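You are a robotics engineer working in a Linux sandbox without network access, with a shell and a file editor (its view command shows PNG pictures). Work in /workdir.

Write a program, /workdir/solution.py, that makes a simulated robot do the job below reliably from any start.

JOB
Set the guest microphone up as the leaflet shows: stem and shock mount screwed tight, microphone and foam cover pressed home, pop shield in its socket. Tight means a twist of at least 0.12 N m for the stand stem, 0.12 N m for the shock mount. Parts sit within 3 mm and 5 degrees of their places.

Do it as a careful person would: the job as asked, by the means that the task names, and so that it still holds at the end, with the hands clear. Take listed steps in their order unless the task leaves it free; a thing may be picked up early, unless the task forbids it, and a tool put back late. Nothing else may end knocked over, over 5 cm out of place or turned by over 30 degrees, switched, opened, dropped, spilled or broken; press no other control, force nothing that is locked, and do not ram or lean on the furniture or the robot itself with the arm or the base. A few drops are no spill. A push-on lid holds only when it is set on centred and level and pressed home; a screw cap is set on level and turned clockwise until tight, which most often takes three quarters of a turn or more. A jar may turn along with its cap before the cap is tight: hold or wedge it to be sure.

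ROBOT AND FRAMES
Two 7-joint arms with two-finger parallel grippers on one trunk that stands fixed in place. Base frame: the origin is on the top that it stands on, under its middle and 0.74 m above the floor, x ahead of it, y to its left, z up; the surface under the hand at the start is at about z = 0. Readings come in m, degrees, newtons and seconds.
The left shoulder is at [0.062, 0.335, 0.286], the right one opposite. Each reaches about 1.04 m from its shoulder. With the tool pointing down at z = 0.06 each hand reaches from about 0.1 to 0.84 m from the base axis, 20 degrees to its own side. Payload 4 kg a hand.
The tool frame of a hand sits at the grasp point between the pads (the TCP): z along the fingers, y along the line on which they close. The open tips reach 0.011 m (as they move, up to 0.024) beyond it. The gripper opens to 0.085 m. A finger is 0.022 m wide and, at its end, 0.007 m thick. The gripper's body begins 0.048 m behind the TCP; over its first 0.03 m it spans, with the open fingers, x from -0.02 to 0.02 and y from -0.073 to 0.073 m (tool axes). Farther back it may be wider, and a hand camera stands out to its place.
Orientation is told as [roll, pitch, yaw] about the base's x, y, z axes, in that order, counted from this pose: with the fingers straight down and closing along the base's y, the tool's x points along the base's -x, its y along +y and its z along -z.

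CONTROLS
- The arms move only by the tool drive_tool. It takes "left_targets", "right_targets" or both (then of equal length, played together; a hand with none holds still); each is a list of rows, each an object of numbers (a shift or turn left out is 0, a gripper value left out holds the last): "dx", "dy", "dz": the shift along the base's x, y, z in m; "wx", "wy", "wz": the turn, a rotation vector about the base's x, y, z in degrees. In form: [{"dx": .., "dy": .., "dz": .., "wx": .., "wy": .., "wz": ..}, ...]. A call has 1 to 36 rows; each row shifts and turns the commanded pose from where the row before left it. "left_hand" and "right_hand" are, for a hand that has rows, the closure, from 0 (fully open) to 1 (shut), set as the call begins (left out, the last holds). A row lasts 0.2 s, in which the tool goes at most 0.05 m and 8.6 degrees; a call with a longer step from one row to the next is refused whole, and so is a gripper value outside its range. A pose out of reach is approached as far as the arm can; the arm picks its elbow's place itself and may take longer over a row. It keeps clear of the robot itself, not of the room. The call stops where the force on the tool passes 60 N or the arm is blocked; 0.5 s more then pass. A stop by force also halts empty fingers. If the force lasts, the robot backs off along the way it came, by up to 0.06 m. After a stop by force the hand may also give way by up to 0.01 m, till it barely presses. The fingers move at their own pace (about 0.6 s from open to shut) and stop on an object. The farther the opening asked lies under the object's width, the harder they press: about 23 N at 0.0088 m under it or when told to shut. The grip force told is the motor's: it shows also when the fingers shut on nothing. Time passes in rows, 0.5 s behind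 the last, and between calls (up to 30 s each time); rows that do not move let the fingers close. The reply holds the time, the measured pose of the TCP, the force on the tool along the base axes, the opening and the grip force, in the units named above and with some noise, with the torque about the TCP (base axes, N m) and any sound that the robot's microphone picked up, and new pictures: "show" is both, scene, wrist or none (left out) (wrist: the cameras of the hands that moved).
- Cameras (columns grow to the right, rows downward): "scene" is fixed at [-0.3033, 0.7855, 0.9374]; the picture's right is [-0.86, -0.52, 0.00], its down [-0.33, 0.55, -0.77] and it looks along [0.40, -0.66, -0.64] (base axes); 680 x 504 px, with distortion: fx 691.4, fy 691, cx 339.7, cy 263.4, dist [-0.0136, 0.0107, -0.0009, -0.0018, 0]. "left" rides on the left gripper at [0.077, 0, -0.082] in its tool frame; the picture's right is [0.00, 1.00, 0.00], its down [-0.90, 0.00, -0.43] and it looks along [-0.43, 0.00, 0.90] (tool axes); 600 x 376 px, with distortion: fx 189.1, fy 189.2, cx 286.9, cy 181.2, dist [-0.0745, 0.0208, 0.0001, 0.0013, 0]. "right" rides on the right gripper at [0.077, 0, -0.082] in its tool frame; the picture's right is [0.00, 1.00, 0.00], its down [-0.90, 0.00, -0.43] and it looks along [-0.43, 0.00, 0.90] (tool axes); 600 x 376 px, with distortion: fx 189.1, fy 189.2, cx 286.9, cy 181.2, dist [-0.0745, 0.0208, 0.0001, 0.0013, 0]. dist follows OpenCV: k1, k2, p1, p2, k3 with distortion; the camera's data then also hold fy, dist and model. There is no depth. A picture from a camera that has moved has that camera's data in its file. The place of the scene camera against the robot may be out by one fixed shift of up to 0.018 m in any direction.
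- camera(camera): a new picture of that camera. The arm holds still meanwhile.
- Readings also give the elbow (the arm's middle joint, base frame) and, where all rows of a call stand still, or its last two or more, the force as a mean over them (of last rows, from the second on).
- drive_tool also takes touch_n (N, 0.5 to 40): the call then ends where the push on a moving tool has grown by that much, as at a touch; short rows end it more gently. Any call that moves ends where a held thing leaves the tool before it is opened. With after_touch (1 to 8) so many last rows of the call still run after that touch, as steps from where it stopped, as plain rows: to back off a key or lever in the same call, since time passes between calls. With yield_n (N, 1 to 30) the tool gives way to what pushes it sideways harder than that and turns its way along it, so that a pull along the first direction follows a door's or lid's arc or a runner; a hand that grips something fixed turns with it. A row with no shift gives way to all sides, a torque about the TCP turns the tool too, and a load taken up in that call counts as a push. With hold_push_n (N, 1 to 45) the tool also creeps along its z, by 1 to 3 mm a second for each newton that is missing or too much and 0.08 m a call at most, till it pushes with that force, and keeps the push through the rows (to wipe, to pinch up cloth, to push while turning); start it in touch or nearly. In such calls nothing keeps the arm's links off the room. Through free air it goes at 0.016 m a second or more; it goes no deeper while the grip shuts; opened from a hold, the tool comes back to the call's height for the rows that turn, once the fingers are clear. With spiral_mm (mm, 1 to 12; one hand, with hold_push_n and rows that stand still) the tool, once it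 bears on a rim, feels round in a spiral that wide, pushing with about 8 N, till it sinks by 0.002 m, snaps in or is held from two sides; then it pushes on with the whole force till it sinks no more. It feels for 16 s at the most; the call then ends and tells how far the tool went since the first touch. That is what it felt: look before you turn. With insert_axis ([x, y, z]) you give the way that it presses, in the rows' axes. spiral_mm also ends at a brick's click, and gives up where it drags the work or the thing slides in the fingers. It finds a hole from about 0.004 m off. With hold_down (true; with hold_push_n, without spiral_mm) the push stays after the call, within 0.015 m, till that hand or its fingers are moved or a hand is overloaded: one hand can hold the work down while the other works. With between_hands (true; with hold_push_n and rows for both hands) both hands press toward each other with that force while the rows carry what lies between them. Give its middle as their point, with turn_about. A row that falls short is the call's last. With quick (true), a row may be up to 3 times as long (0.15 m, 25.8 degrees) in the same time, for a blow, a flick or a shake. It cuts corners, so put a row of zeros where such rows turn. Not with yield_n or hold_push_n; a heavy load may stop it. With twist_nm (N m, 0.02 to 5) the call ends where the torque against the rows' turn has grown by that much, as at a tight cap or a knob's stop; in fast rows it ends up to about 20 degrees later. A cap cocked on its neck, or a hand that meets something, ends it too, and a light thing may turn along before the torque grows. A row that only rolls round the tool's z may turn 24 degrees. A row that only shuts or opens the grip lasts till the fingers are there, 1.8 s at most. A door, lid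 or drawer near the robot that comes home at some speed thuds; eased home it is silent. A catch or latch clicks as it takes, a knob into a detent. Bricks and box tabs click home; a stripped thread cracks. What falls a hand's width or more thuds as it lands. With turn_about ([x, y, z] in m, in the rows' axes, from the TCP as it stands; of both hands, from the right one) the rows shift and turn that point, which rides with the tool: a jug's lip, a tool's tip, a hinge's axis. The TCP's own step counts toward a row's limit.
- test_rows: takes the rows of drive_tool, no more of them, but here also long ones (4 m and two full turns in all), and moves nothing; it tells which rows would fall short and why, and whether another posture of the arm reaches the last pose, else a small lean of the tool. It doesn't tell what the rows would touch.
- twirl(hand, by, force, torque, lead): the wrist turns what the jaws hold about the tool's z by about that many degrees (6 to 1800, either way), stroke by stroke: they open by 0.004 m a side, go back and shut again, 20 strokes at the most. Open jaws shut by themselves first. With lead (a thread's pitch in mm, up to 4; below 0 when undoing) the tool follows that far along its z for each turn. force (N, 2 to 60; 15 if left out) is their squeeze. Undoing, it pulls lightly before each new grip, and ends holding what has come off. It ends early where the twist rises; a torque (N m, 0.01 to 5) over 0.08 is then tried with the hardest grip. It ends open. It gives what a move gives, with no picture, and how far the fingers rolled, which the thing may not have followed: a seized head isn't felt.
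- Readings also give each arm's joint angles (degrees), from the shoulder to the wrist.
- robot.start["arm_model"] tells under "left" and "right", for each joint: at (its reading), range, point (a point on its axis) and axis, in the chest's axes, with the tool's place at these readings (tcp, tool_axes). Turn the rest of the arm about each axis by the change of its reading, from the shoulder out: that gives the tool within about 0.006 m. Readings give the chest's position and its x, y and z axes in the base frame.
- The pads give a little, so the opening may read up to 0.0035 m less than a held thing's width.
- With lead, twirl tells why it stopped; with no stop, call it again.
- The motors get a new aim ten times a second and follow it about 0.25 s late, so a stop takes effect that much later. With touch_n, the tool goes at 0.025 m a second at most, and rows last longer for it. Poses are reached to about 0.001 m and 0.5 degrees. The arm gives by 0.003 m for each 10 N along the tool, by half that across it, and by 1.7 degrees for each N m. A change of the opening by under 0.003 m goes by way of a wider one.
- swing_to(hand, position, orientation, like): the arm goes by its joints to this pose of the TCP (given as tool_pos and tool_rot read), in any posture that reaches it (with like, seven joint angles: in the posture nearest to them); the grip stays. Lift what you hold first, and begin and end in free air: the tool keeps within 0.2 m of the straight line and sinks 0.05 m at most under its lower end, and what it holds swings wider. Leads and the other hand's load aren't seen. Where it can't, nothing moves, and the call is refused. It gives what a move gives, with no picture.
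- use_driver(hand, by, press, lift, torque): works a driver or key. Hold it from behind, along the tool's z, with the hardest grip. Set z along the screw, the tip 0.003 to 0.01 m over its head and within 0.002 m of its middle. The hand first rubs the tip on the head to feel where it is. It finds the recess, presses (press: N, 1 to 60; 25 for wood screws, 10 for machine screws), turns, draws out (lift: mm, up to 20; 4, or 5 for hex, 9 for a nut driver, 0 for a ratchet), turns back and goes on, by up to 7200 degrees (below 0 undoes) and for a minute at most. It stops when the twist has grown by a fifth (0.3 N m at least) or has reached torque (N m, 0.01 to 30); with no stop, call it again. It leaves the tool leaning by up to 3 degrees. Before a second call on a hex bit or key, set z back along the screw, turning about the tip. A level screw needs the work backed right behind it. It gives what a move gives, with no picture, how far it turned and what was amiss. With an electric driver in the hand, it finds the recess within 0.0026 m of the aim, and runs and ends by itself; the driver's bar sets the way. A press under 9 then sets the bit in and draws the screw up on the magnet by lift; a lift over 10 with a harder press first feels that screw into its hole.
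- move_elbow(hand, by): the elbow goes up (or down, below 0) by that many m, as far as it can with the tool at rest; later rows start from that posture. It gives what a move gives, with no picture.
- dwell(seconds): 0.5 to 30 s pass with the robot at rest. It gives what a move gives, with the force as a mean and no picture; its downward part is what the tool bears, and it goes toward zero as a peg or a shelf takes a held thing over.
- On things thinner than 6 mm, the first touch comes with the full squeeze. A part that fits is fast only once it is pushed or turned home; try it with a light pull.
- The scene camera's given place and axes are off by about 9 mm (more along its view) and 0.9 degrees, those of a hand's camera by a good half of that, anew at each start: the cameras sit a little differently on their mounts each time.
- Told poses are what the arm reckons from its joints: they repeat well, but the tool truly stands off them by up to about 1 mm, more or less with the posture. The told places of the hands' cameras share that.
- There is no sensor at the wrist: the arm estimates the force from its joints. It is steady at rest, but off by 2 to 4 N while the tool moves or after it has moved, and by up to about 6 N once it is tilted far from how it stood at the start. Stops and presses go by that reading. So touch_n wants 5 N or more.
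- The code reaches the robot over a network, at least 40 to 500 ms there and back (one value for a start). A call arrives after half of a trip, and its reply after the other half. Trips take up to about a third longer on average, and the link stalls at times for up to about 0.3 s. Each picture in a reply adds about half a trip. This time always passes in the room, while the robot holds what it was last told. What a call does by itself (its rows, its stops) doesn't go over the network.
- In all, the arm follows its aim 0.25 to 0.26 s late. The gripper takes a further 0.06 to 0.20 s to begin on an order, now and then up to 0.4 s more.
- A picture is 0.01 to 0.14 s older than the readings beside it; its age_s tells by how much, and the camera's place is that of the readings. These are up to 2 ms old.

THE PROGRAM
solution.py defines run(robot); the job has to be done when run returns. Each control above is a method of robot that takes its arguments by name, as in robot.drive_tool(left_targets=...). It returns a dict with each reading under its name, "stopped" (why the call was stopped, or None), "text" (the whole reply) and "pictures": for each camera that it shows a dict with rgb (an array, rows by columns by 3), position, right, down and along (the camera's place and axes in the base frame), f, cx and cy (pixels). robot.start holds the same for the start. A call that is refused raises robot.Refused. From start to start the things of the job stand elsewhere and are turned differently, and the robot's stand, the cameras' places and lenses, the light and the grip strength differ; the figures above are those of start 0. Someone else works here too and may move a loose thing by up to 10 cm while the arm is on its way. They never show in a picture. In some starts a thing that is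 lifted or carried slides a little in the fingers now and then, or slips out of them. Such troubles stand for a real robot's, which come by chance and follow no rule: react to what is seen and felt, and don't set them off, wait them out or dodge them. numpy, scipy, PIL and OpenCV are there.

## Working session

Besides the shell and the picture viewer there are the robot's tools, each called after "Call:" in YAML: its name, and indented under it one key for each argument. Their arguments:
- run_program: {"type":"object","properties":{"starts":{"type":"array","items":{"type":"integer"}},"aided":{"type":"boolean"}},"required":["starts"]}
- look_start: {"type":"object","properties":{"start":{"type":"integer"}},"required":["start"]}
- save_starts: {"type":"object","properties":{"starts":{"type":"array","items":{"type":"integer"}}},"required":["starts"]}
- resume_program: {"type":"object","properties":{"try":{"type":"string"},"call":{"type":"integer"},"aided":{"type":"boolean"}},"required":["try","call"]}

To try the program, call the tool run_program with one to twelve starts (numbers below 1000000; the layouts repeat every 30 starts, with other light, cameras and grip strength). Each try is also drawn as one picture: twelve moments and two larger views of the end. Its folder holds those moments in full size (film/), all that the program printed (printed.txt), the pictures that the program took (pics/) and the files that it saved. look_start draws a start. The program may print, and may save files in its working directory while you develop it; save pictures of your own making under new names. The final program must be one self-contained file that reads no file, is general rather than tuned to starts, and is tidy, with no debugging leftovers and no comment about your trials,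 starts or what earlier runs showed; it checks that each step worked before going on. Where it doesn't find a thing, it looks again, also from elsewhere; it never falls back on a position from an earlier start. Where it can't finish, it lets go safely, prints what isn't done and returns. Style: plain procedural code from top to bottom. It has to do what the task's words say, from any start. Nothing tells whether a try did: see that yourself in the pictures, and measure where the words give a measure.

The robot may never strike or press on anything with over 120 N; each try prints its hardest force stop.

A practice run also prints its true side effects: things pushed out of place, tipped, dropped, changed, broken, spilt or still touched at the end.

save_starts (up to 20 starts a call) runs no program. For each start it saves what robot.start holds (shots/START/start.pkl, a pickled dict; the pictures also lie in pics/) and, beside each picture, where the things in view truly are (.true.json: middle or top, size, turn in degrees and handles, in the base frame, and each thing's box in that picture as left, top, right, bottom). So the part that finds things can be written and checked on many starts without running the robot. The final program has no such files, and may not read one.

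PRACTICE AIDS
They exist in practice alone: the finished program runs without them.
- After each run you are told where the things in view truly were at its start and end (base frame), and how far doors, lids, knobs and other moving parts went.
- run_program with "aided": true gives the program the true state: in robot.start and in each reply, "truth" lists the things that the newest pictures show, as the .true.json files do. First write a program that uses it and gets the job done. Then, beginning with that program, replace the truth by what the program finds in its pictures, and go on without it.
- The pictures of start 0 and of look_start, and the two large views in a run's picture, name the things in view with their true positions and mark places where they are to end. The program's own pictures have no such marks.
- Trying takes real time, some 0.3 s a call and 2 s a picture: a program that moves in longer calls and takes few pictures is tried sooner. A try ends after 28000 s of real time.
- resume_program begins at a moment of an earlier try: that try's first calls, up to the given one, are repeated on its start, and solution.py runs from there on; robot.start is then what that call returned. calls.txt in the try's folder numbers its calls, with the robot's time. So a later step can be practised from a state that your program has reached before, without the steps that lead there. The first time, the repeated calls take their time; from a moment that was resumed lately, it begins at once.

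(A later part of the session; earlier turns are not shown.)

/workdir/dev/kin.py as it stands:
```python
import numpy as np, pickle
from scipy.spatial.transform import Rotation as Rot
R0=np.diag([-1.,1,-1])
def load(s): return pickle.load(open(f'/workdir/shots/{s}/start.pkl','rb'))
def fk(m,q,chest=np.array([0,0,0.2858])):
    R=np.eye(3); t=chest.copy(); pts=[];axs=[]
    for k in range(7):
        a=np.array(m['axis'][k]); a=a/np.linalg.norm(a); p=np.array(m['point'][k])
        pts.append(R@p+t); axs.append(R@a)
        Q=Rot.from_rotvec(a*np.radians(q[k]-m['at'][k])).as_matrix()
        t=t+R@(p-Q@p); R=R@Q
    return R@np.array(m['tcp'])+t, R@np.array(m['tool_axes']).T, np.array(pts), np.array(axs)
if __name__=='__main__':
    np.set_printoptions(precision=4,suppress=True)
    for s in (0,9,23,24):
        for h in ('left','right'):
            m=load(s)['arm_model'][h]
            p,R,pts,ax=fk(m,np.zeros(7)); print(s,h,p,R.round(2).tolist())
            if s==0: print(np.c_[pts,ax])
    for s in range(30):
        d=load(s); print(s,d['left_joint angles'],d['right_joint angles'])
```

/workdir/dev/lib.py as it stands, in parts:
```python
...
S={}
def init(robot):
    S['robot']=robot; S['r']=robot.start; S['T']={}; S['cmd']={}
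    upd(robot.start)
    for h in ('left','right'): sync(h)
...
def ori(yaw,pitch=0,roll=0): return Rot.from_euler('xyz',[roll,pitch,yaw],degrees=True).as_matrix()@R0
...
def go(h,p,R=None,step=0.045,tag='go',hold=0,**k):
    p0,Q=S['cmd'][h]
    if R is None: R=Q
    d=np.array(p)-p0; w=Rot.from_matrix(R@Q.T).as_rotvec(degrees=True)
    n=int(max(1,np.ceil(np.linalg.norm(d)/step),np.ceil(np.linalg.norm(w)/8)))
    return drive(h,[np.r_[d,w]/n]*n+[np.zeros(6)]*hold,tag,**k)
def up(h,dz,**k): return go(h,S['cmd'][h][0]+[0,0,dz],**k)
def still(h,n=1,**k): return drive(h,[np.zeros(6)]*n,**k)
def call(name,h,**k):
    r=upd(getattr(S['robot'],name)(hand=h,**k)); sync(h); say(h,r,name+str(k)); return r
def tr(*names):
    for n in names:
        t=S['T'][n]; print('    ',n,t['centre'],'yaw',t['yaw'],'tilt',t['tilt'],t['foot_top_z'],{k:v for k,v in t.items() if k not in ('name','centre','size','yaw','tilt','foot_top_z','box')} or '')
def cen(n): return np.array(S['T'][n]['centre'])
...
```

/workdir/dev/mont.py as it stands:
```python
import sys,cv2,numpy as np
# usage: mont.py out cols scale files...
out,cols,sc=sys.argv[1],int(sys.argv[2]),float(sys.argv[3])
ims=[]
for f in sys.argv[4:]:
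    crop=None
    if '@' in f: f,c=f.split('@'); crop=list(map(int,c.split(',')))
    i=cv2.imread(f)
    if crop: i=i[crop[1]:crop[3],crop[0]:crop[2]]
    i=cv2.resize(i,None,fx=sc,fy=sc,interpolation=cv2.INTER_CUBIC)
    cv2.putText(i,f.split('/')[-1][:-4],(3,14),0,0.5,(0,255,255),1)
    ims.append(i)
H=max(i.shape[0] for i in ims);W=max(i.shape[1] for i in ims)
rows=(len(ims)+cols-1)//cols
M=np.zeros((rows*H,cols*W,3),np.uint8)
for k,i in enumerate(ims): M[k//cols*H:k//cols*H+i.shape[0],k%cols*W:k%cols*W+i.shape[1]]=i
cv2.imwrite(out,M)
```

View /tmp/a.png

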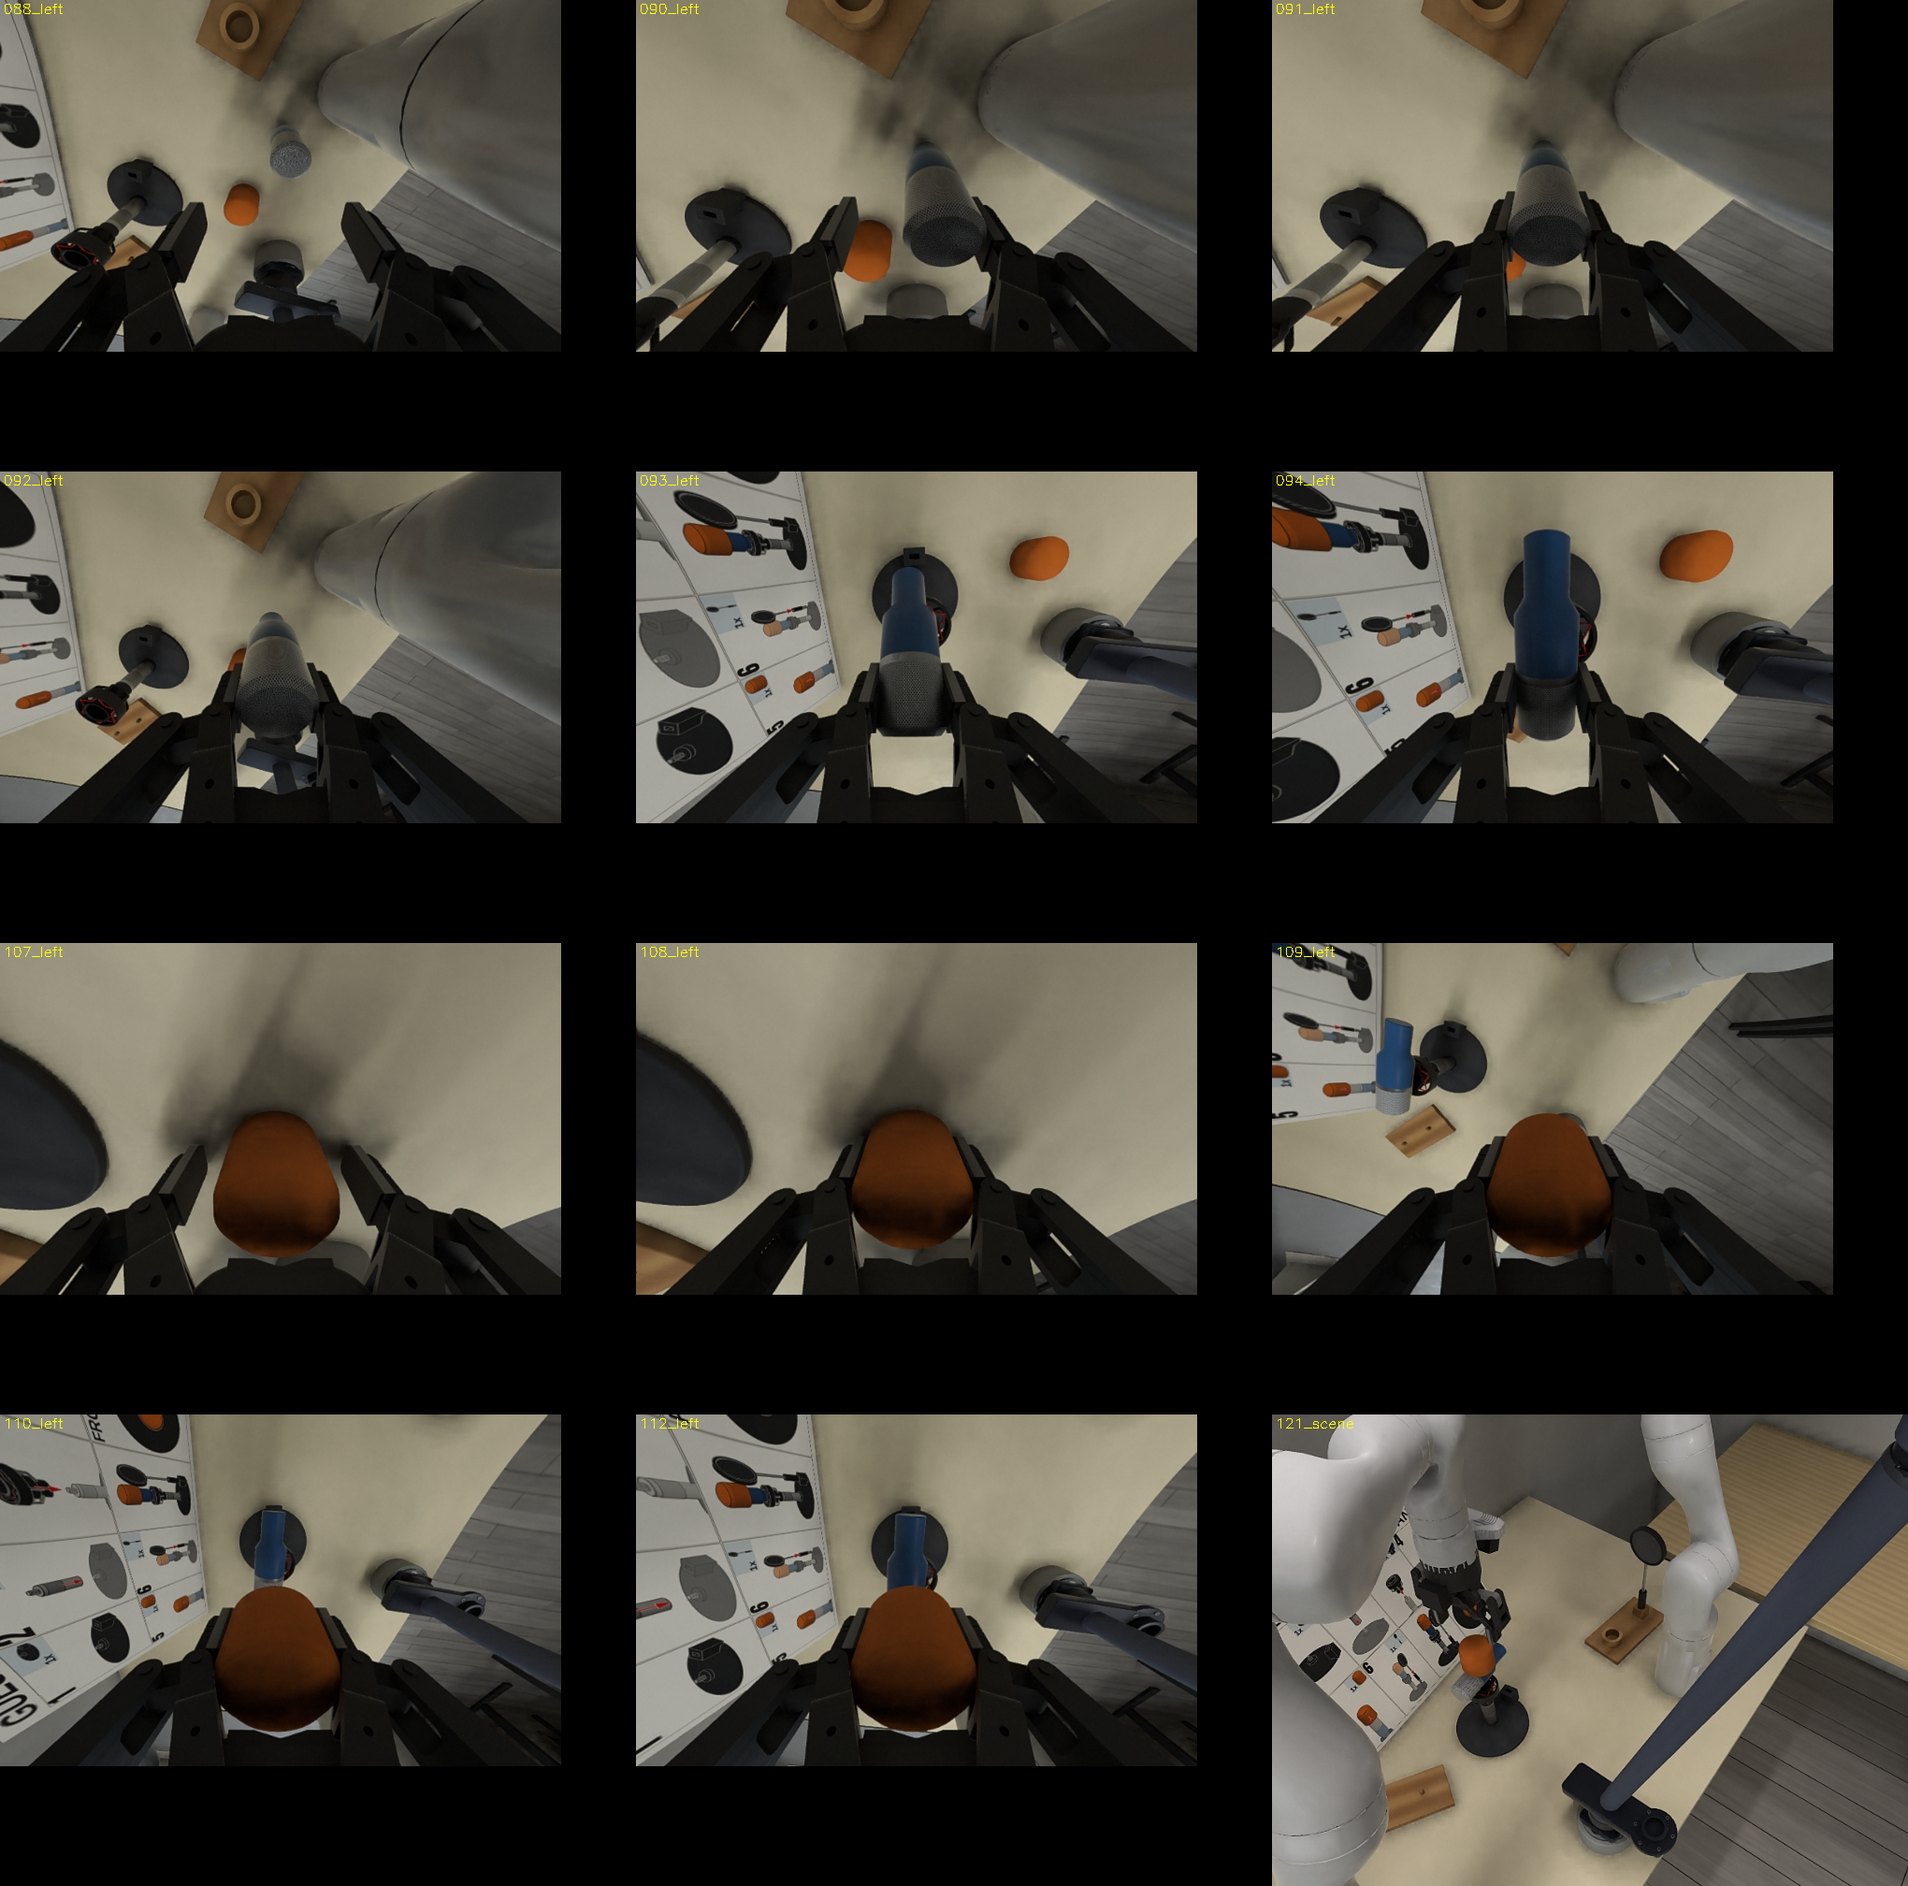

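```bash
cd /workdir; cat > dev/cam.py <<'E'
import numpy as np, cv2, pickle, json
def proj(c,P):
    P=np.asarray(P,float); d=P-np.array(c['position']); z=d@np.array(c['along']); x=d@np.array(c['right'])/z; y=d@np.array(c['down'])/z
    k1,k2,p1,p2,k3=c['dist']; r2=x*x+y*y; s=1+r2*(k1+r2*(k2+r2*k3))
    u=x*s+2*p1*x*y+p2*(r2+2*x*x); v=y*s+p1*(r2+2*y*y)+2*p2*x*y
    bad=(z<0.01)|(r2>6)
    return np.stack([np.where(bad,-1e4,c['f']*u+c['cx']),np.where(bad,-1e4,c['fy']*v+c['cy'])],-1)
def ray(c,uv):
    K=np.array([[c['f'],0,c['cx']],[0,c['fy'],c['cy']],[0,0,1.]])
    xy=cv2.undistortPointsIter(np.array(uv,float).reshape(-1,1,2),K,np.array(c['dist'],float),None,None,(3,50,1e-9))[:,0]
    d=xy[:,:1]*np.array(c['right'])+xy[:,1:]*np.array(c['down'])+np.array(c['along'])
    return d/np.linalg.norm(d,axis=1,keepdims=True)
def loadpic(f):
    c=json.load(open(f[:-4]+'.json')); c['rgb']=cv2.imread(f)[...,::-1].copy(); return c
def top(c,x0,x1,y0,y1,res,z=0):
    X,Y=np.meshgrid(np.arange(x1,x0,-res),np.arange(y1,y0,-res),indexing='ij')
    uv=proj(c,np.stack([X,Y,X*0+z],-1)).astype(np.float32)
    return cv2.remap(c['rgb'],uv[...,0],uv[...,1],cv2.INTER_LINEAR)
E
cd dev; python3 -c "
from cam import *
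ims=[]
for s in (0,1,8,9,12,14,15,20,21,23,24,25):
    c=loadpic(f'../shots/{s}/pics/000_scene.png'); i=top(c,-0.3,1.0,-1.1,1.1,0.004)[...,::-1].copy()
    for p in ((0,0),(0.06,0.33),(0.06,-0.33),(0.7,0),(0.21,0.59),(0.21,-0.59)): cv2.circle(i,(int((1.1-p[1])/0.004),int((1-p[0])/0.004)),3,(0,0,255),-1)
    cv2.putText(i,str(s),(3,14),0,0.5,(0,255,255),1); ims.append(i)
cv2.imwrite('/tmp/a.png',np.vstack([np.hstack(ims[k:k+3]) for k in (0,3,6,9)]))
"
```

```text
(no output)
```

View /tmp/a.png

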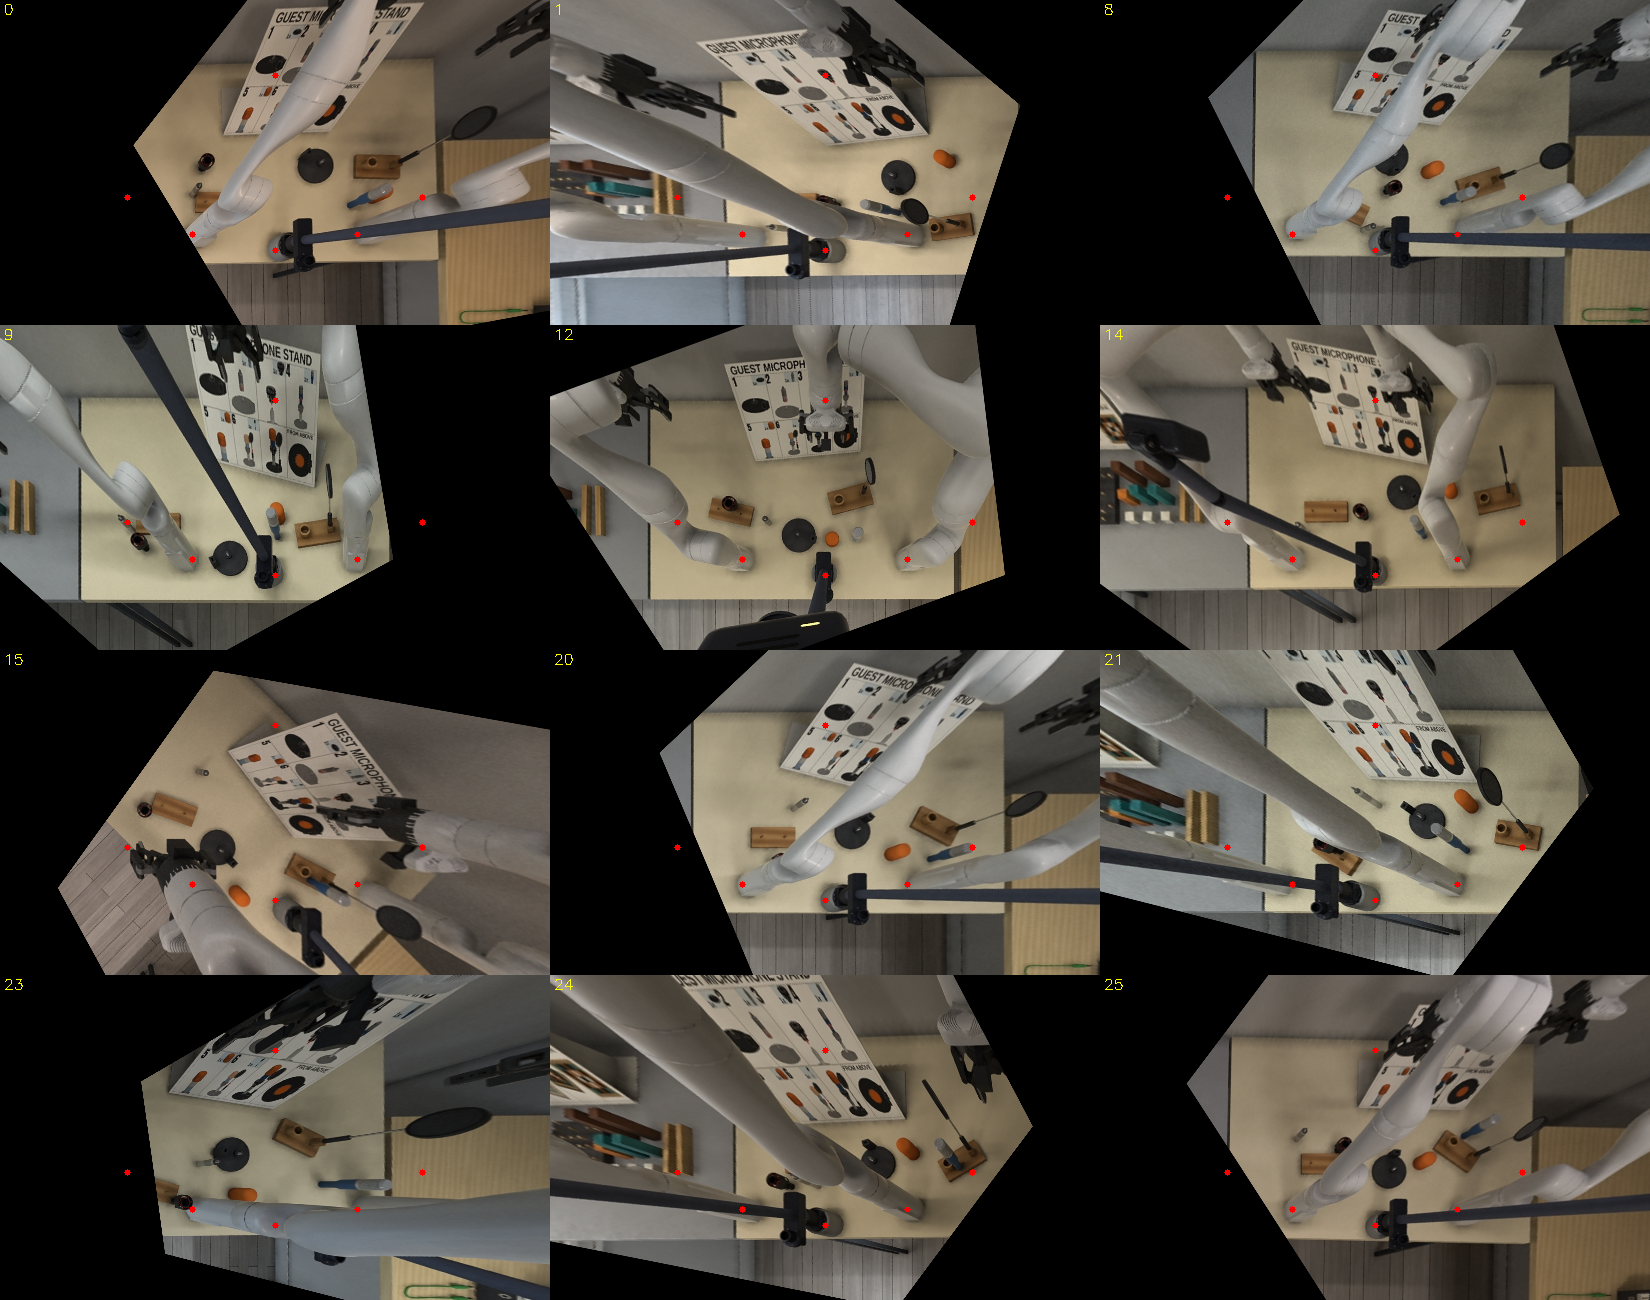

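```bash
cd /workdir
cat > solution.py <<'E'
import sys; sys.path.insert(0,'/workdir/dev')
from lib import *
def swing(h,p,yaw,like):
    return call('swing_to',h,position=list(map(float,p)),orientation=[0,0,float(yaw)],like=like)
def run(robot):
    init(robot); h='left'
    go('right',[0.4,-0.5,0.42],ori(0))
    r=swing('right',[-0.01,-0.53,0.42],0,[-110,-12,0,100,0,92,-70]); print(r['right_joint angles'])
    still('right',show='both')
    go(h,[0.33,0.0,0.36],ori(60),close=0,show='wrist')
    c=cen('guest microphone')
    go(h,[c[0]+0.05,c[1],0.30],ori(120),close=0)
    go(h,[c[0],c[1],0.18],show='wrist'); c=cen('guest microphone')
    go(h,[c[0],c[1],0.09],close=0.2,show='wrist')
    still(h,close=1,show='wrist'); tr('guest microphone')
    go(h,[c[0]+0.01,c[1]+0.01,0.27],show='wrist'); tr('guest microphone')
    s=cen('shock mount')
    go(h,[s[0],s[1],0.27],ori(100),show='wrist'); s=cen('shock mount')
    go(h,[s[0],s[1],0.235],show='wrist',hold=2); tr('guest microphone','shock mount')
    up(h,-0.05,step=0.002,touch_n=6,show='wrist'); tr('guest microphone','shock mount')
    for f in (6,10,15,20,25,30):
        still(h,6,hold_push_n=f); tr('guest microphone')
    still(h,close=0.2,show='wrist')
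    up(h,0.1,show='wrist'); tr('guest microphone')
    c=cen('foam cover')
    go(h,[c[0]+0.05,c[1],0.30],ori(120),close=0)
    go(h,[c[0],c[1],0.14],show='wrist'); c=cen('foam cover')
    go(h,[c[0],c[1],0.032],close=0,show='wrist')
    still(h,close=1,show='wrist'); tr('foam cover')
    up(h,0.27,show='wrist'); tr('foam cover')
    s=cen('guest microphone')
    go(h,[s[0],s[1],0.30],ori(100),show='wrist'); s=cen('guest microphone')
    go(h,[s[0],s[1],s[2]+0.0575+0.04],show='wrist',hold=2); tr('guest microphone','foam cover')
    up(h,-0.06,step=0.002,touch_n=6,show='wrist'); tr('guest microphone','foam cover')
    for f in (6,10,15,20,25):
        still(h,6,hold_push_n=f); tr('foam cover')
    still(h,close=0,show='wrist')
    up(h,0.12,show='both'); tr('foam cover')
    go(h,[0.25,0.35,0.42],ori(60))
    h='right'
    c=cen('pop shield'); yaw=S['T']['pop shield']['yaw']+90
    r=swing(h,[c[0],c[1],0.36],yaw+180,[-32,-5,0,110,0,75,30]); print(r['right_joint angles'])
    go(h,[c[0],c[1],0.30],show='wrist',close=0.5); c=cen('pop shield')
    go(h,[c[0],c[1],0.212],show='wrist')
    still(h,close=1,show='wrist'); tr('pop shield')
    up(h,0.06,show='wrist'); tr('pop shield','parts block')
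    fy=S['T']['stand foot']['yaw']; s=cen('stand stem'); s=s+0.06*np.array([np.cos(np.radians(fy)),np.sin(np.radians(fy)),0])
    go(h,[s[0],s[1]-0.08,0.27],ori(fy+90+180),show='wrist')
    go(h,[s[0],s[1],0.25],show='both'); tr('pop shield')
    up(h,-0.05,step=0.002,touch_n=6,show='both'); tr('pop shield','stand foot')
    still(h,10,hold_push_n=10,spiral_mm=5,show='wrist'); tr('pop shield','stand foot')
    still(h,close=0.75,show='wrist'); tr('pop shield','stand foot')
    up(h,0.1,show='both'); tr('pop shield','stand foot','foam cover','guest microphone')
E
```

```text
(no output)
```

Call:
resume_program:
  try: "007_start3"
  call: 65
  aided: true

```text
start 3: the program ran to its end; ended at 373 s after 47 calls; force stops 0; side effects: none; picture: runs/009_start3/film.png
truly, at the start (base frame, m): stand foot middle [0.28, -0.031, 0.019], turned -61.0 degrees; pop shield middle [0.21, -0.423, 0.128], turned -95.0 degrees; stand stem middle [0.191, 0.128, 0.036], turned -149.0 degrees; shock mount middle [0.24, 0.209, 0.024], turned -66.0 degrees; guest microphone middle [0.117, -0.239, 0.058], turned -7.0 degrees; foam cover middle [0.124, -0.109, 0.027], turned -92.0 degrees; microphone leaflet middle [0.53, -0.033, 0.133], turned -83.0 degrees; peg board middle [0.305, 0.179, 0.011], turned -120.0 degrees; parts block middle [0.214, -0.373, 0.019], turned -95.0 degrees
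truly, at the end (base frame, m): stand foot middle [0.285, -0.032, 0.019], turned -80.0 degrees; pop shield middle [0.392, -0.247, 0.008], turned -120.0 degrees; stand stem middle [0.285, -0.03, 0.062], turned -167.0 degrees; shock mount middle [0.285, -0.03, 0.11], turned 94.0 degrees; guest microphone middle [0.117, -0.239, 0.058], turned -7.0 degrees; foam cover middle [0.119, -0.186, 0.027], turned -104.0 degrees; microphone leaflet middle [0.531, -0.033, 0.133], turned -83.0 degrees; peg board middle [0.305, 0.179, 0.011], turned -120.0 degrees; parts block middle [0.214, -0.373, 0.019], turned -95.0 degrees
174.9] F[2.4, 0.4, 0.6] M[-0.23, 0.31, 0.13] o0.0853 g0.0 j7=28.8  
[-36.2, -19.1, -2.4, 111.6, -0.7, 87.4, 28.8]
[350.0] go r p[0.2101, -0.4228, 0.2999] r[0.1, 0.0, 174.9] F[1.3, 1.5, 1.2] M[-0.38, 0.08, -0.01] o0.0425 g0.1 j7=28.5  
[351.0] go r p[0.2097, -0.4234, 0.2118] r[0.0, -0.1, 174.9] F[0.9, 2.0, -0.4] M[-0.28, 0.05, -0.04] o0.0425 g0.0 j7=28.1  
[352.8]  r p[0.2097, -0.4232, 0.2118] r[0.0, 0.0, 174.9] F[0.6, 1.5, 0.5] M[-0.39, 0.02, 0.06] o0.0101 g26.9 j7=28.1  
     pop shield [0.21, -0.423, 0.128] yaw -96.0 tilt 0 [0.013, 0.243] 
[353.8] go r p[0.2097, -0.4235, 0.2727] r[0.1, 0.1, 174.9] F[2.4, 1.7, -0.4] M[-0.43, 0.29, 0.01] o0.0101 g26.7 j7=28.1  
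     pop shield [0.21, -0.423, 0.189] yaw -96.0 tilt 0 [0.074, 0.304] 
     parts block [0.214, -0.373, 0.019] yaw -95.0 tilt 0 [0.0, 0.037] 
[355.6] go r p[0.2952, -0.168, 0.27] r[0.1, -0.3, -169.7] F[1.9, 1.3, 0.0] M[-0.4, 0.04, -0.08] o0.0101 g26.3 j7=-25.1  
[356.6] go r p[0.2949, -0.088, 0.2506] r[0.1, -0.1, -169.9] F[1.1, 2.8, 2.6] M[-0.45, 0.13, 0.05] o0.0 g17.0 j7=-48.8  
     pop shield [0.295, -0.106, 0.113] yaw -80.0 tilt 12 [-0.002, 0.229] 
[358.1] go r p[0.2957, -0.0885, 0.2498] r[-0.3, 0.2, -169.9] F[1.5, 2.2, -0.6] M[-0.38, 0.28, -0.09] o0.0 g18.8 j7=-48.2 stopped in row 4 (right hand): the force on the tool changed by as much as was asked; the commanded pose now lies on the row's line, as far along as the tool got 
     pop shield [0.316, -0.137, 0.076] yaw -73.0 tilt 53 [-0.005, 0.156] 
     stand foot [0.285, -0.032, 0.019] yaw -80.0 tilt 0 [0.0, 0.038] 
[370.8]  r p[0.2949, -0.0887, 0.1701] r[-0.1, -0.2, -169.9] F[1.9, 1.6, 1.5] M[-0.32, 0.3, 0.05] o0.0 g19.3 j7=-56.4  
     pop shield [0.392, -0.247, 0.008] yaw -120.0 tilt 91 [-0.004, 0.019] 
     stand foot [0.285, -0.032, 0.019] yaw -80.0 tilt 0 [0.0, 0.038] 
[371.8]  r p[0.2949, -0.0887, 0.1701] r[-0.1, -0.2, -169.9] F[1.8, 1.3, 1.8] M[-0.26, 0.3, 0.05] o0.0209 g0.0 j7=-56.4  
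     pop shield [0.392, -0.247, 0.008] yaw -120.0 tilt 91 [-0.004, 0.019] 
     stand foot [0.285, -0.032, 0.019] yaw -80.0 tilt 0 [0.0, 0.038] 
[373.0] go r p[0.2943, -0.0893, 0.2705] r[-0.2, -0.1, -169.9] F[2.3, 2.9, -1.2] M[-0.5, 0.2, -0.14] o0.0209 g0.1 j7=-45.7  
     pop shield [0.392, -0.247, 0.008] yaw -120.0 tilt 91 [-0.004, 0.019] 
     stand foot [0.285, -0.032, 0.019] yaw -80.0 tilt 0 [0.0, 0.038] 
     foam cover [0.119, -0.186, 0.027] yaw -104.0 tilt 0 [0.0, 0.054] 
     guest microphone [0.117, -0.239, 0.058] yaw -7.0 tilt 0 [0.0, 0.115]
```

```bash
cd /workdir; cut -c1-300 runs/009*/printed.txt | sed 's/stopped in row \([0-9]*\) (.*was asked.*/TOUCH/; s/ M\[[^]]*\]//'
```

```text
[269.8] go r p[0.3994, -0.5, 0.4199] r[0.1, -0.1, 0.2] F[1.2, 1.2, 0.4] o0.0853 g0.1 j7=-140.3  
[276.1] swing_to{'position': [-0.01, -0.53, 0.42], 'orientation': [0, 0, 0.0], 'like': [-110, -12, 0, 100, 0, 92, -70]} r p[-0.0094, -0.5299, 0.4202] r[0.1, 0.2, 0.2] F[1.8, 0.6, 1.5] o0.0853 g0.1 j7=-71.5  
[-106.5, -13.9, 1.8, 97.4, 0.7, 96.5, -71.5]
[276.9]  r p[-0.0095, -0.53, 0.4202] r[0.1, 0.2, 0.2] F[1.9, 0.6, 0.9] o0.0853 g0.1 j7=-71.5  
[278.9] go l p[0.3289, -0.0016, 0.3598] r[0.3, -0.1, 59.9] F[0.9, -0.1, -0.5] o0.0853 g0.1 j7=35.4  
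[281.9] go l p[0.1667, -0.2382, 0.3005] r[-0.3, 0.0, 120.2] F[0.3, 0.0, -0.3] o0.0853 g0.1 j7=-38.6  
[283.6] go l p[0.1497, -0.2384, 0.2603] r[-0.3, 0.0, 120.1] F[-0.4, -0.1, 0.5] o0.0853 g0.0 j7=-42.9  {'left hand out of reach, approached as far as the arm can': 'row 2 (row 2: the arm would meet the other arm; short by 0.043 m and 0.0 degrees)'}
[284.9] go l p[0.1496, -0.2385, 0.2573] r[-0.3, 0.0, 120.1] F[0.2, -0.4, 0.1] o0.0684 g0.0 j7=-43.0  {'left hand out of reach, approached as far as the arm can': 'row 1 (row 1: the arm would meet the other arm; short by 0.042 m and 0.0 degrees)'}
[286.3]  l p[0.1496, -0.2385, 0.2573] r[-0.3, 0.0, 120.1] F[-0.1, 0.0, -0.1] o0.0 g19.8 j7=-43.0  
     guest microphone [0.117, -0.239, 0.058] yaw -7.0 tilt 0 [0.0, 0.115] 
[287.4] go l p[0.1516, -0.2363, 0.2938] r[-0.3, 0.0, 120.1] F[-0.8, 1.0, -1.0] o0.0 g20.3 j7=-40.9  {'left hand out of reach, approached as far as the arm can': 'row 2 (row 2: the arm would meet the other arm; short by 0.036 m and 0.0 degrees)'}
     guest microphone [0.117, -0.239, 0.058] yaw -7.0 tilt 0 [0.0, 0.115] 
[289.2] go l p[0.308, -0.0366, 0.2935] r[-0.2, 0.4, 99.9] F[-0.1, 0.9, 0.6] o0.0 g20.5 j7=-5.6  
[290.4] go l p[0.3086, -0.0372, 0.2582] r[-0.2, 0.0, 100.1] F[0.3, 0.1, 1.1] o0.0 g20.4 j7=-7.4  
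     guest microphone [0.117, -0.239, 0.058] yaw -7.0 tilt 0 [0.0, 0.115] 
     shock mount [0.284, -0.03, 0.11] yaw 94.0 tilt 0 [0.086, 0.134] 
[296.0] go l p[0.3086, -0.0372, 0.2079] r[-0.2, 0.0, 100.1] F[0.5, -0.5, 0.3] o0.0 g20.2 j7=-10.6  
     guest microphone [0.117, -0.239, 0.058] yaw -7.0 tilt 0 [0.0, 0.115] 
     shock mount [0.284, -0.03, 0.11] yaw 94.0 tilt 0 [0.086, 0.134] 
[297.8]  l p[0.3089, -0.037, 0.1982] r[-0.2, 0.0, 100.1] F[0.8, -0.7, 0.9] o0.0 g19.5 j7=-11.1  
     guest microphone [0.117, -0.239, 0.058] yaw -7.0 tilt 0 [0.0, 0.115] 
[299.6]  l p[0.3088, -0.037, 0.1746] r[-0.2, 0.0, 100.1] F[-0.8, 0.2, 1.6] o0.0 g20.0 j7=-12.5  
     guest microphone [0.117, -0.239, 0.058] yaw -7.0 tilt 0 [0.0, 0.115] 
[301.4]  l p[0.3088, -0.0371, 0.1582] r[-0.3, 0.0, 100.0] F[-1.0, 3.4, 11.4] o0.0 g20.0 j7=-13.5  
     guest microphone [0.117, -0.239, 0.058] yaw -7.0 tilt 0 [0.0, 0.115] 
[303.1]  l p[0.3088, -0.0372, 0.1581] r[-0.3, -0.1, 100.0] F[-2.0, 5.7, 19.9] o0.0 g20.2 j7=-13.5  
     guest microphone [0.117, -0.239, 0.058] yaw -7.0 tilt 0 [0.0, 0.115] 
[304.9]  l p[0.3088, -0.0373, 0.1581] r[-0.4, -0.1, 100.0] F[-2.4, 7.1, 25.8] o0.0 g16.0 j7=-13.5  
     guest microphone [0.117, -0.239, 0.058] yaw -7.0 tilt 0 [0.0, 0.115] 
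[306.7]  l p[0.3088, -0.0375, 0.1581] r[-0.4, -0.1, 99.9] F[-2.6, 8.0, 29.8] o0.0 g17.5 j7=-13.4  
     guest microphone [0.117, -0.239, 0.058] yaw -7.0 tilt 0 [0.0, 0.115] 
[308.6]  l p[0.3089, -0.0373, 0.1583] r[-0.4, -0.1, 99.9] F[0.8, 0.7, -1.2] o0.068 g0.0 j7=-13.3  
[309.8] go l p[0.3087, -0.0368, 0.2452] r[-0.5, 0.0, 99.9] F[-0.3, 0.7, -1.9] o0.068 g0.1 j7=-7.9  
     guest microphone [0.117, -0.239, 0.058] yaw -7.0 tilt 0 [0.0, 0.115] 
[311.2] go l p[0.1736, -0.1085, 0.2863] r[-0.1, 0.0, 120.4] F[-0.1, 0.2, -0.2] o0.0853 g0.2 j7=-40.7  
[312.6] go l p[0.1234, -0.1085, 0.1266] r[0.0, -0.1, 120.3] F[-0.1, 0.6, -1.2] o0.0853 g0.0 j7=-56.0  
[313.9] go l p[0.1239, -0.108, 0.0183] r[0.1, 0.0, 120.3] F[1.2, -0.1, -0.3] o0.0853 g0.2 j7=-64.4  
[315.7]  l p[0.1242, -0.1087, 0.0204] r[0.1, 0.1, 120.3] F[0.9, 1.6, 4.3] o0.0544 g26.3 j7=-64.3  
     foam cover [0.125, -0.109, 0.028] yaw -92.0 tilt 1 [0.001, 0.055] 
[317.7] go l p[0.1239, -0.1086, 0.2882] r[0.3, 0.1, 120.2] F[0.0, 1.4, -0.2] o0.0544 g26.4 j7=-46.0  
     foam cover [0.125, -0.109, 0.296] yaw -92.0 tilt 1 [0.268, 0.323] 
[318.7] go l p[0.1193, -0.1857, 0.2868] r[0.2, 0.1, 108.4] F[0.1, 1.3, 0.3] o0.0544 g26.3 j7=-36.4  {'left hand out of reach, approached as far as the arm can': 'row 2 (row 2: the arm would meet the other arm; short by 0.009 m and 1.0 degrees)'}
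[320.5] go l p[0.1195, -0.185, 0.143] r[0.3, 0.2, 108.4] F[1.1, 0.8, -1.3] o0.0544 g26.3 j7=-42.9  
     guest microphone [0.117, -0.239, 0.058] yaw -7.0 tilt 0 [0.0, 0.115] 
     foam cover [0.12, -0.186, 0.151] yaw -104.0 tilt 1 [0.123, 0.178] 
[327.1] go l p[0.1199, -0.1857, 0.0827] r[0.3, 0.2, 108.4] F[-0.7, 0.8, 1.3] o0.0544 g26.6 j7=-46.2  
     guest microphone [0.117, -0.239, 0.058] yaw -7.0 tilt 0 [0.0, 0.115] 
     foam cover [0.12, -0.186, 0.09] yaw -104.0 tilt 1 [0.063, 0.118] 
[328.9]  l p[0.1191, -0.1855, 0.0737] r[0.3, 0.2, 108.4] F[1.1, -0.2, 0.2] o0.0544 g27.1 j7=-46.7  
     foam cover [0.12, -0.186, 0.081] yaw -104.0 tilt 1 [0.054, 0.109] 
[330.7]  l p[0.1198, -0.1854, 0.0547] r[0.3, 0.2, 108.4] F[0.6, -0.3, 0.4] o0.0544 g27.1 j7=-47.5  
     foam cover [0.12, -0.186, 0.062] yaw -104.0 tilt 1 [0.035, 0.09] 
[332.5]  l p[0.1189, -0.1859, 0.0252] r[0.3, 0.2, 108.4] F[0.4, 0.1, 0.3] o0.0544 g26.1 j7=-48.9  
     foam cover [0.12, -0.186, 0.033] yaw -104.0 tilt 1 [0.005, 0.06] 
[334.3]  l p[0.1192, -0.1862, 0.0204] r[0.0, 0.1, 108.4] F[-0.1, 7.0, 19.8] o0.0544 g26.4 j7=-49.0  
     foam cover [0.12, -0.187, 0.028] yaw -104.0 tilt 0 [0.001, 0.055] 
[336.0]  l p[0.1192, -0.1862, 0.0204] r[0.0, 0.1, 108.4] F[-0.1, 8.9, 25.6] o0.0544 g26.4 j7=-49.0  
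     foam cover [0.12, -0.187, 0.028] yaw -104.0 tilt 0 [0.001, 0.055] 
[337.6]  l p[0.1192, -0.1859, 0.0204] r[0.0, 0.0, 108.4] F[-0.8, 0.6, -0.7] o0.0853 g0.0 j7=-48.9  
[339.0] go l p[0.1198, -0.1862, 0.1279] r[0.2, 0.0, 108.4] F[0.6, 0.9, -1.1] o0.0853 g0.1 j7=-43.2  
     foam cover [0.119, -0.186, 0.027] yaw -104.0 tilt 0 [0.0, 0.054] 
[342.8] go l p[0.2495, 0.3507, 0.4074] r[0.2, 0.1, 59.9] F[1.2, 0.1, -0.9] o0.0853 g0.1 j7=46.6  
[348.5] swing_to{'position': [0.21, -0.423, 0.36], 'orientation': [0, 0, 175.0], 'like': [-32, -5, 0, 110, 0, 75, 30]} r p[0.2102, -0.4231, 0.3601] r[0.1, 0.1, 174.9] F[2.4, 0.4, 0.6] o0.0853 g0.0 j7=28.8  
[-36.2, -19.1, -2.4, 111.6, -0.7, 87.4, 28.8]
[350.0] go r p[0.2101, -0.4228, 0.2999] r[0.1, 0.0, 174.9] F[1.3, 1.5, 1.2] o0.0425 g0.1 j7=28.5  
[351.0] go r p[0.2097, -0.4234, 0.2118] r[0.0, -0.1, 174.9] F[0.9, 2.0, -0.4] o0.0425 g0.0 j7=28.1  
[352.8]  r p[0.2097, -0.4232, 0.2118] r[0.0, 0.0, 174.9] F[0.6, 1.5, 0.5] o0.0101 g26.9 j7=28.1  
     pop shield [0.21, -0.423, 0.128] yaw -96.0 tilt 0 [0.013, 0.243] 
[353.8] go r p[0.2097, -0.4235, 0.2727] r[0.1, 0.1, 174.9] F[2.4, 1.7, -0.4] o0.0101 g26.7 j7=28.1  
     pop shield [0.21, -0.423, 0.189] yaw -96.0 tilt 0 [0.074, 0.304] 
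     parts block [0.214, -0.373, 0.019] yaw -95.0 tilt 0 [0.0, 0.037] 
[355.6] go r p[0.2952, -0.168, 0.27] r[0.1, -0.3, -169.7] F[1.9, 1.3, 0.0] o0.0101 g26.3 j7=-25.1  
[356.6] go r p[0.2949, -0.088, 0.2506] r[0.1, -0.1, -169.9] F[1.1, 2.8, 2.6] o0.0 g17.0 j7=-48.8  
     pop shield [0.295, -0.106, 0.113] yaw -80.0 tilt 12 [-0.002, 0.229] 
[358.1] go r p[0.2957, -0.0885, 0.2498] r[-0.3, 0.2, -169.9] F[1.5, 2.2, -0.6] o0.0 g18.8 j7=-48.2 TOUCH
     pop shield [0.316, -0.137, 0.076] yaw -73.0 tilt 53 [-0.005, 0.156] 
     stand foot [0.285, -0.032, 0.019] yaw -80.0 tilt 0 [0.0, 0.038] 
[370.8]  r p[0.2949, -0.0887, 0.1701] r[-0.1, -0.2, -169.9] F[1.9, 1.6, 1.5] o0.0 g19.3 j7=-56.4  
     pop shield [0.392, -0.247, 0.008] yaw -120.0 tilt 91 [-0.004, 0.019] 
     stand foot [0.285, -0.032, 0.019] yaw -80.0 tilt 0 [0.0, 0.038] 
[371.8]  r p[0.2949, -0.0887, 0.1701] r[-0.1, -0.2, -169.9] F[1.8, 1.3, 1.8] o0.0209 g0.0 j7=-56.4  
     pop shield [0.392, -0.247, 0.008] yaw -120.0 tilt 91 [-0.004, 0.019] 
     stand foot [0.285, -0.032, 0.019] yaw -80.0 tilt 0 [0.0, 0.038] 
[373.0] go r p[0.2943, -0.0893, 0.2705] r[-0.2, -0.1, -169.9] F[2.3, 2.9, -1.2] o0.0209 g0.1 j7=-45.7  
     pop shield [0.392, -0.247, 0.008] yaw -120.0 tilt 91 [-0.004, 0.019] 
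     stand foot [0.285, -0.032, 0.019] yaw -80.0 tilt 0 [0.0, 0.038] 
     foam cover [0.119, -0.186, 0.027] yaw -104.0 tilt 0 [0.0, 0.054] 
     guest microphone [0.117, -0.239, 0.058] yaw -7.0 tilt 0 [0.0, 0.115] 
```

```bash
cd /workdir
cd dev; cat > tri.py <<'E'
from cam import *
def tri(obs):
    A=np.zeros((3,3));b=np.zeros(3)
    for c,uv in obs:
        d=ray(c,[uv])[0];M=np.eye(3)-np.outer(d,d);A+=M;b+=M@np.array(c['position'])
    return np.linalg.solve(A,b)
def circ(c,r,n=40,ax=2):
    t=np.linspace(0,2*np.pi,n+1); P=np.zeros((n+1,3)); k=[i for i in range(3) if i!=ax]; P[:,k[0]]=r*np.cos(t);P[:,k[1]]=r*np.sin(t); return P+c
def draw(img,c,P,sc=1,col=(0,255,0),off=(0,0)):
    uv=(proj(c,P)-off+0.5)*sc-0.5
    if np.abs(uv).max()<8000: cv2.polylines(img,[np.int32(np.round(uv*16))],False,col,1,cv2.LINE_AA,4)
E
python3 -c "
from tri import *
L=lambda s: loadpic(f'../shots/{s}/pics/000_scene.png')
c0,c5,c3,c6,c11=L(0),L(5),L(3),L(6),L(11)
print('pole foot',tri([(c0,(429,320)),(c5,(1522-1360,845-504)),(c3,(362,915-504)),(c6,(228,310))]))
print('rear hole',tri([(c0,(473,333)),(c5,(1464-1360,868-504)),(c3,(412,943-504)),(c6,(178,322))]))
print('head',tri([(L(14),(1553-1360,120)),(L(8),(1885-1360,35)),(L(25),(1250-680,30))]))
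print('pole top',tri([(L(14),(1541-1360,185)),(L(8),(1897-1360,115)),(L(25),(1262-680,110))]))
ims=[]
for c,o in ((c5,(20,220)),(c3,(250,300)),(c11,(380,300)),(c6,(110,200))):
    i=cv2.resize(c['rgb'][o[1]:o[1]+200,o[0]:o[0]+240,::-1],None,fx=2,fy=2,interpolation=cv2.INTER_CUBIC)
    for z in (0,0.04): draw(i,c,circ([0,0,z],0.047),2,off=o)
    for z in (0.10,0.12): draw(i,c,np.array([[-.09,-.025,z],[.075,-.025,z],[.075,.025,z],[-.09,.025,z],[-.09,-.025,z]]),2,(0,255,255),off=o)
    ims.append(i)
cv2.imwrite('/tmp/a.png',np.hstack(ims))
"; cd ../runs/009_start3/pics; ls *right.png | tr '\n' ' ';  python3 /workdir/dev/mont.py /tmp/b.png 3 1.1 $(ls *right.png | sed -n '4,9p')
```

```text
pole foot [-0.00143432 -0.00691046  0.11186987]
rear hole [-0.07746221 -0.00955971  0.1216628 ]
head [-0.11400697 -0.01339923  0.84475925]
pole top [-0.1586194  -0.00259377  0.73282785]
088_right.png 126_right.png 127_right.png 128_right.png 129_right.png 130_right.png 131_right.png 132_right.png 133_right.png 134_right.png 135_right.png 
```

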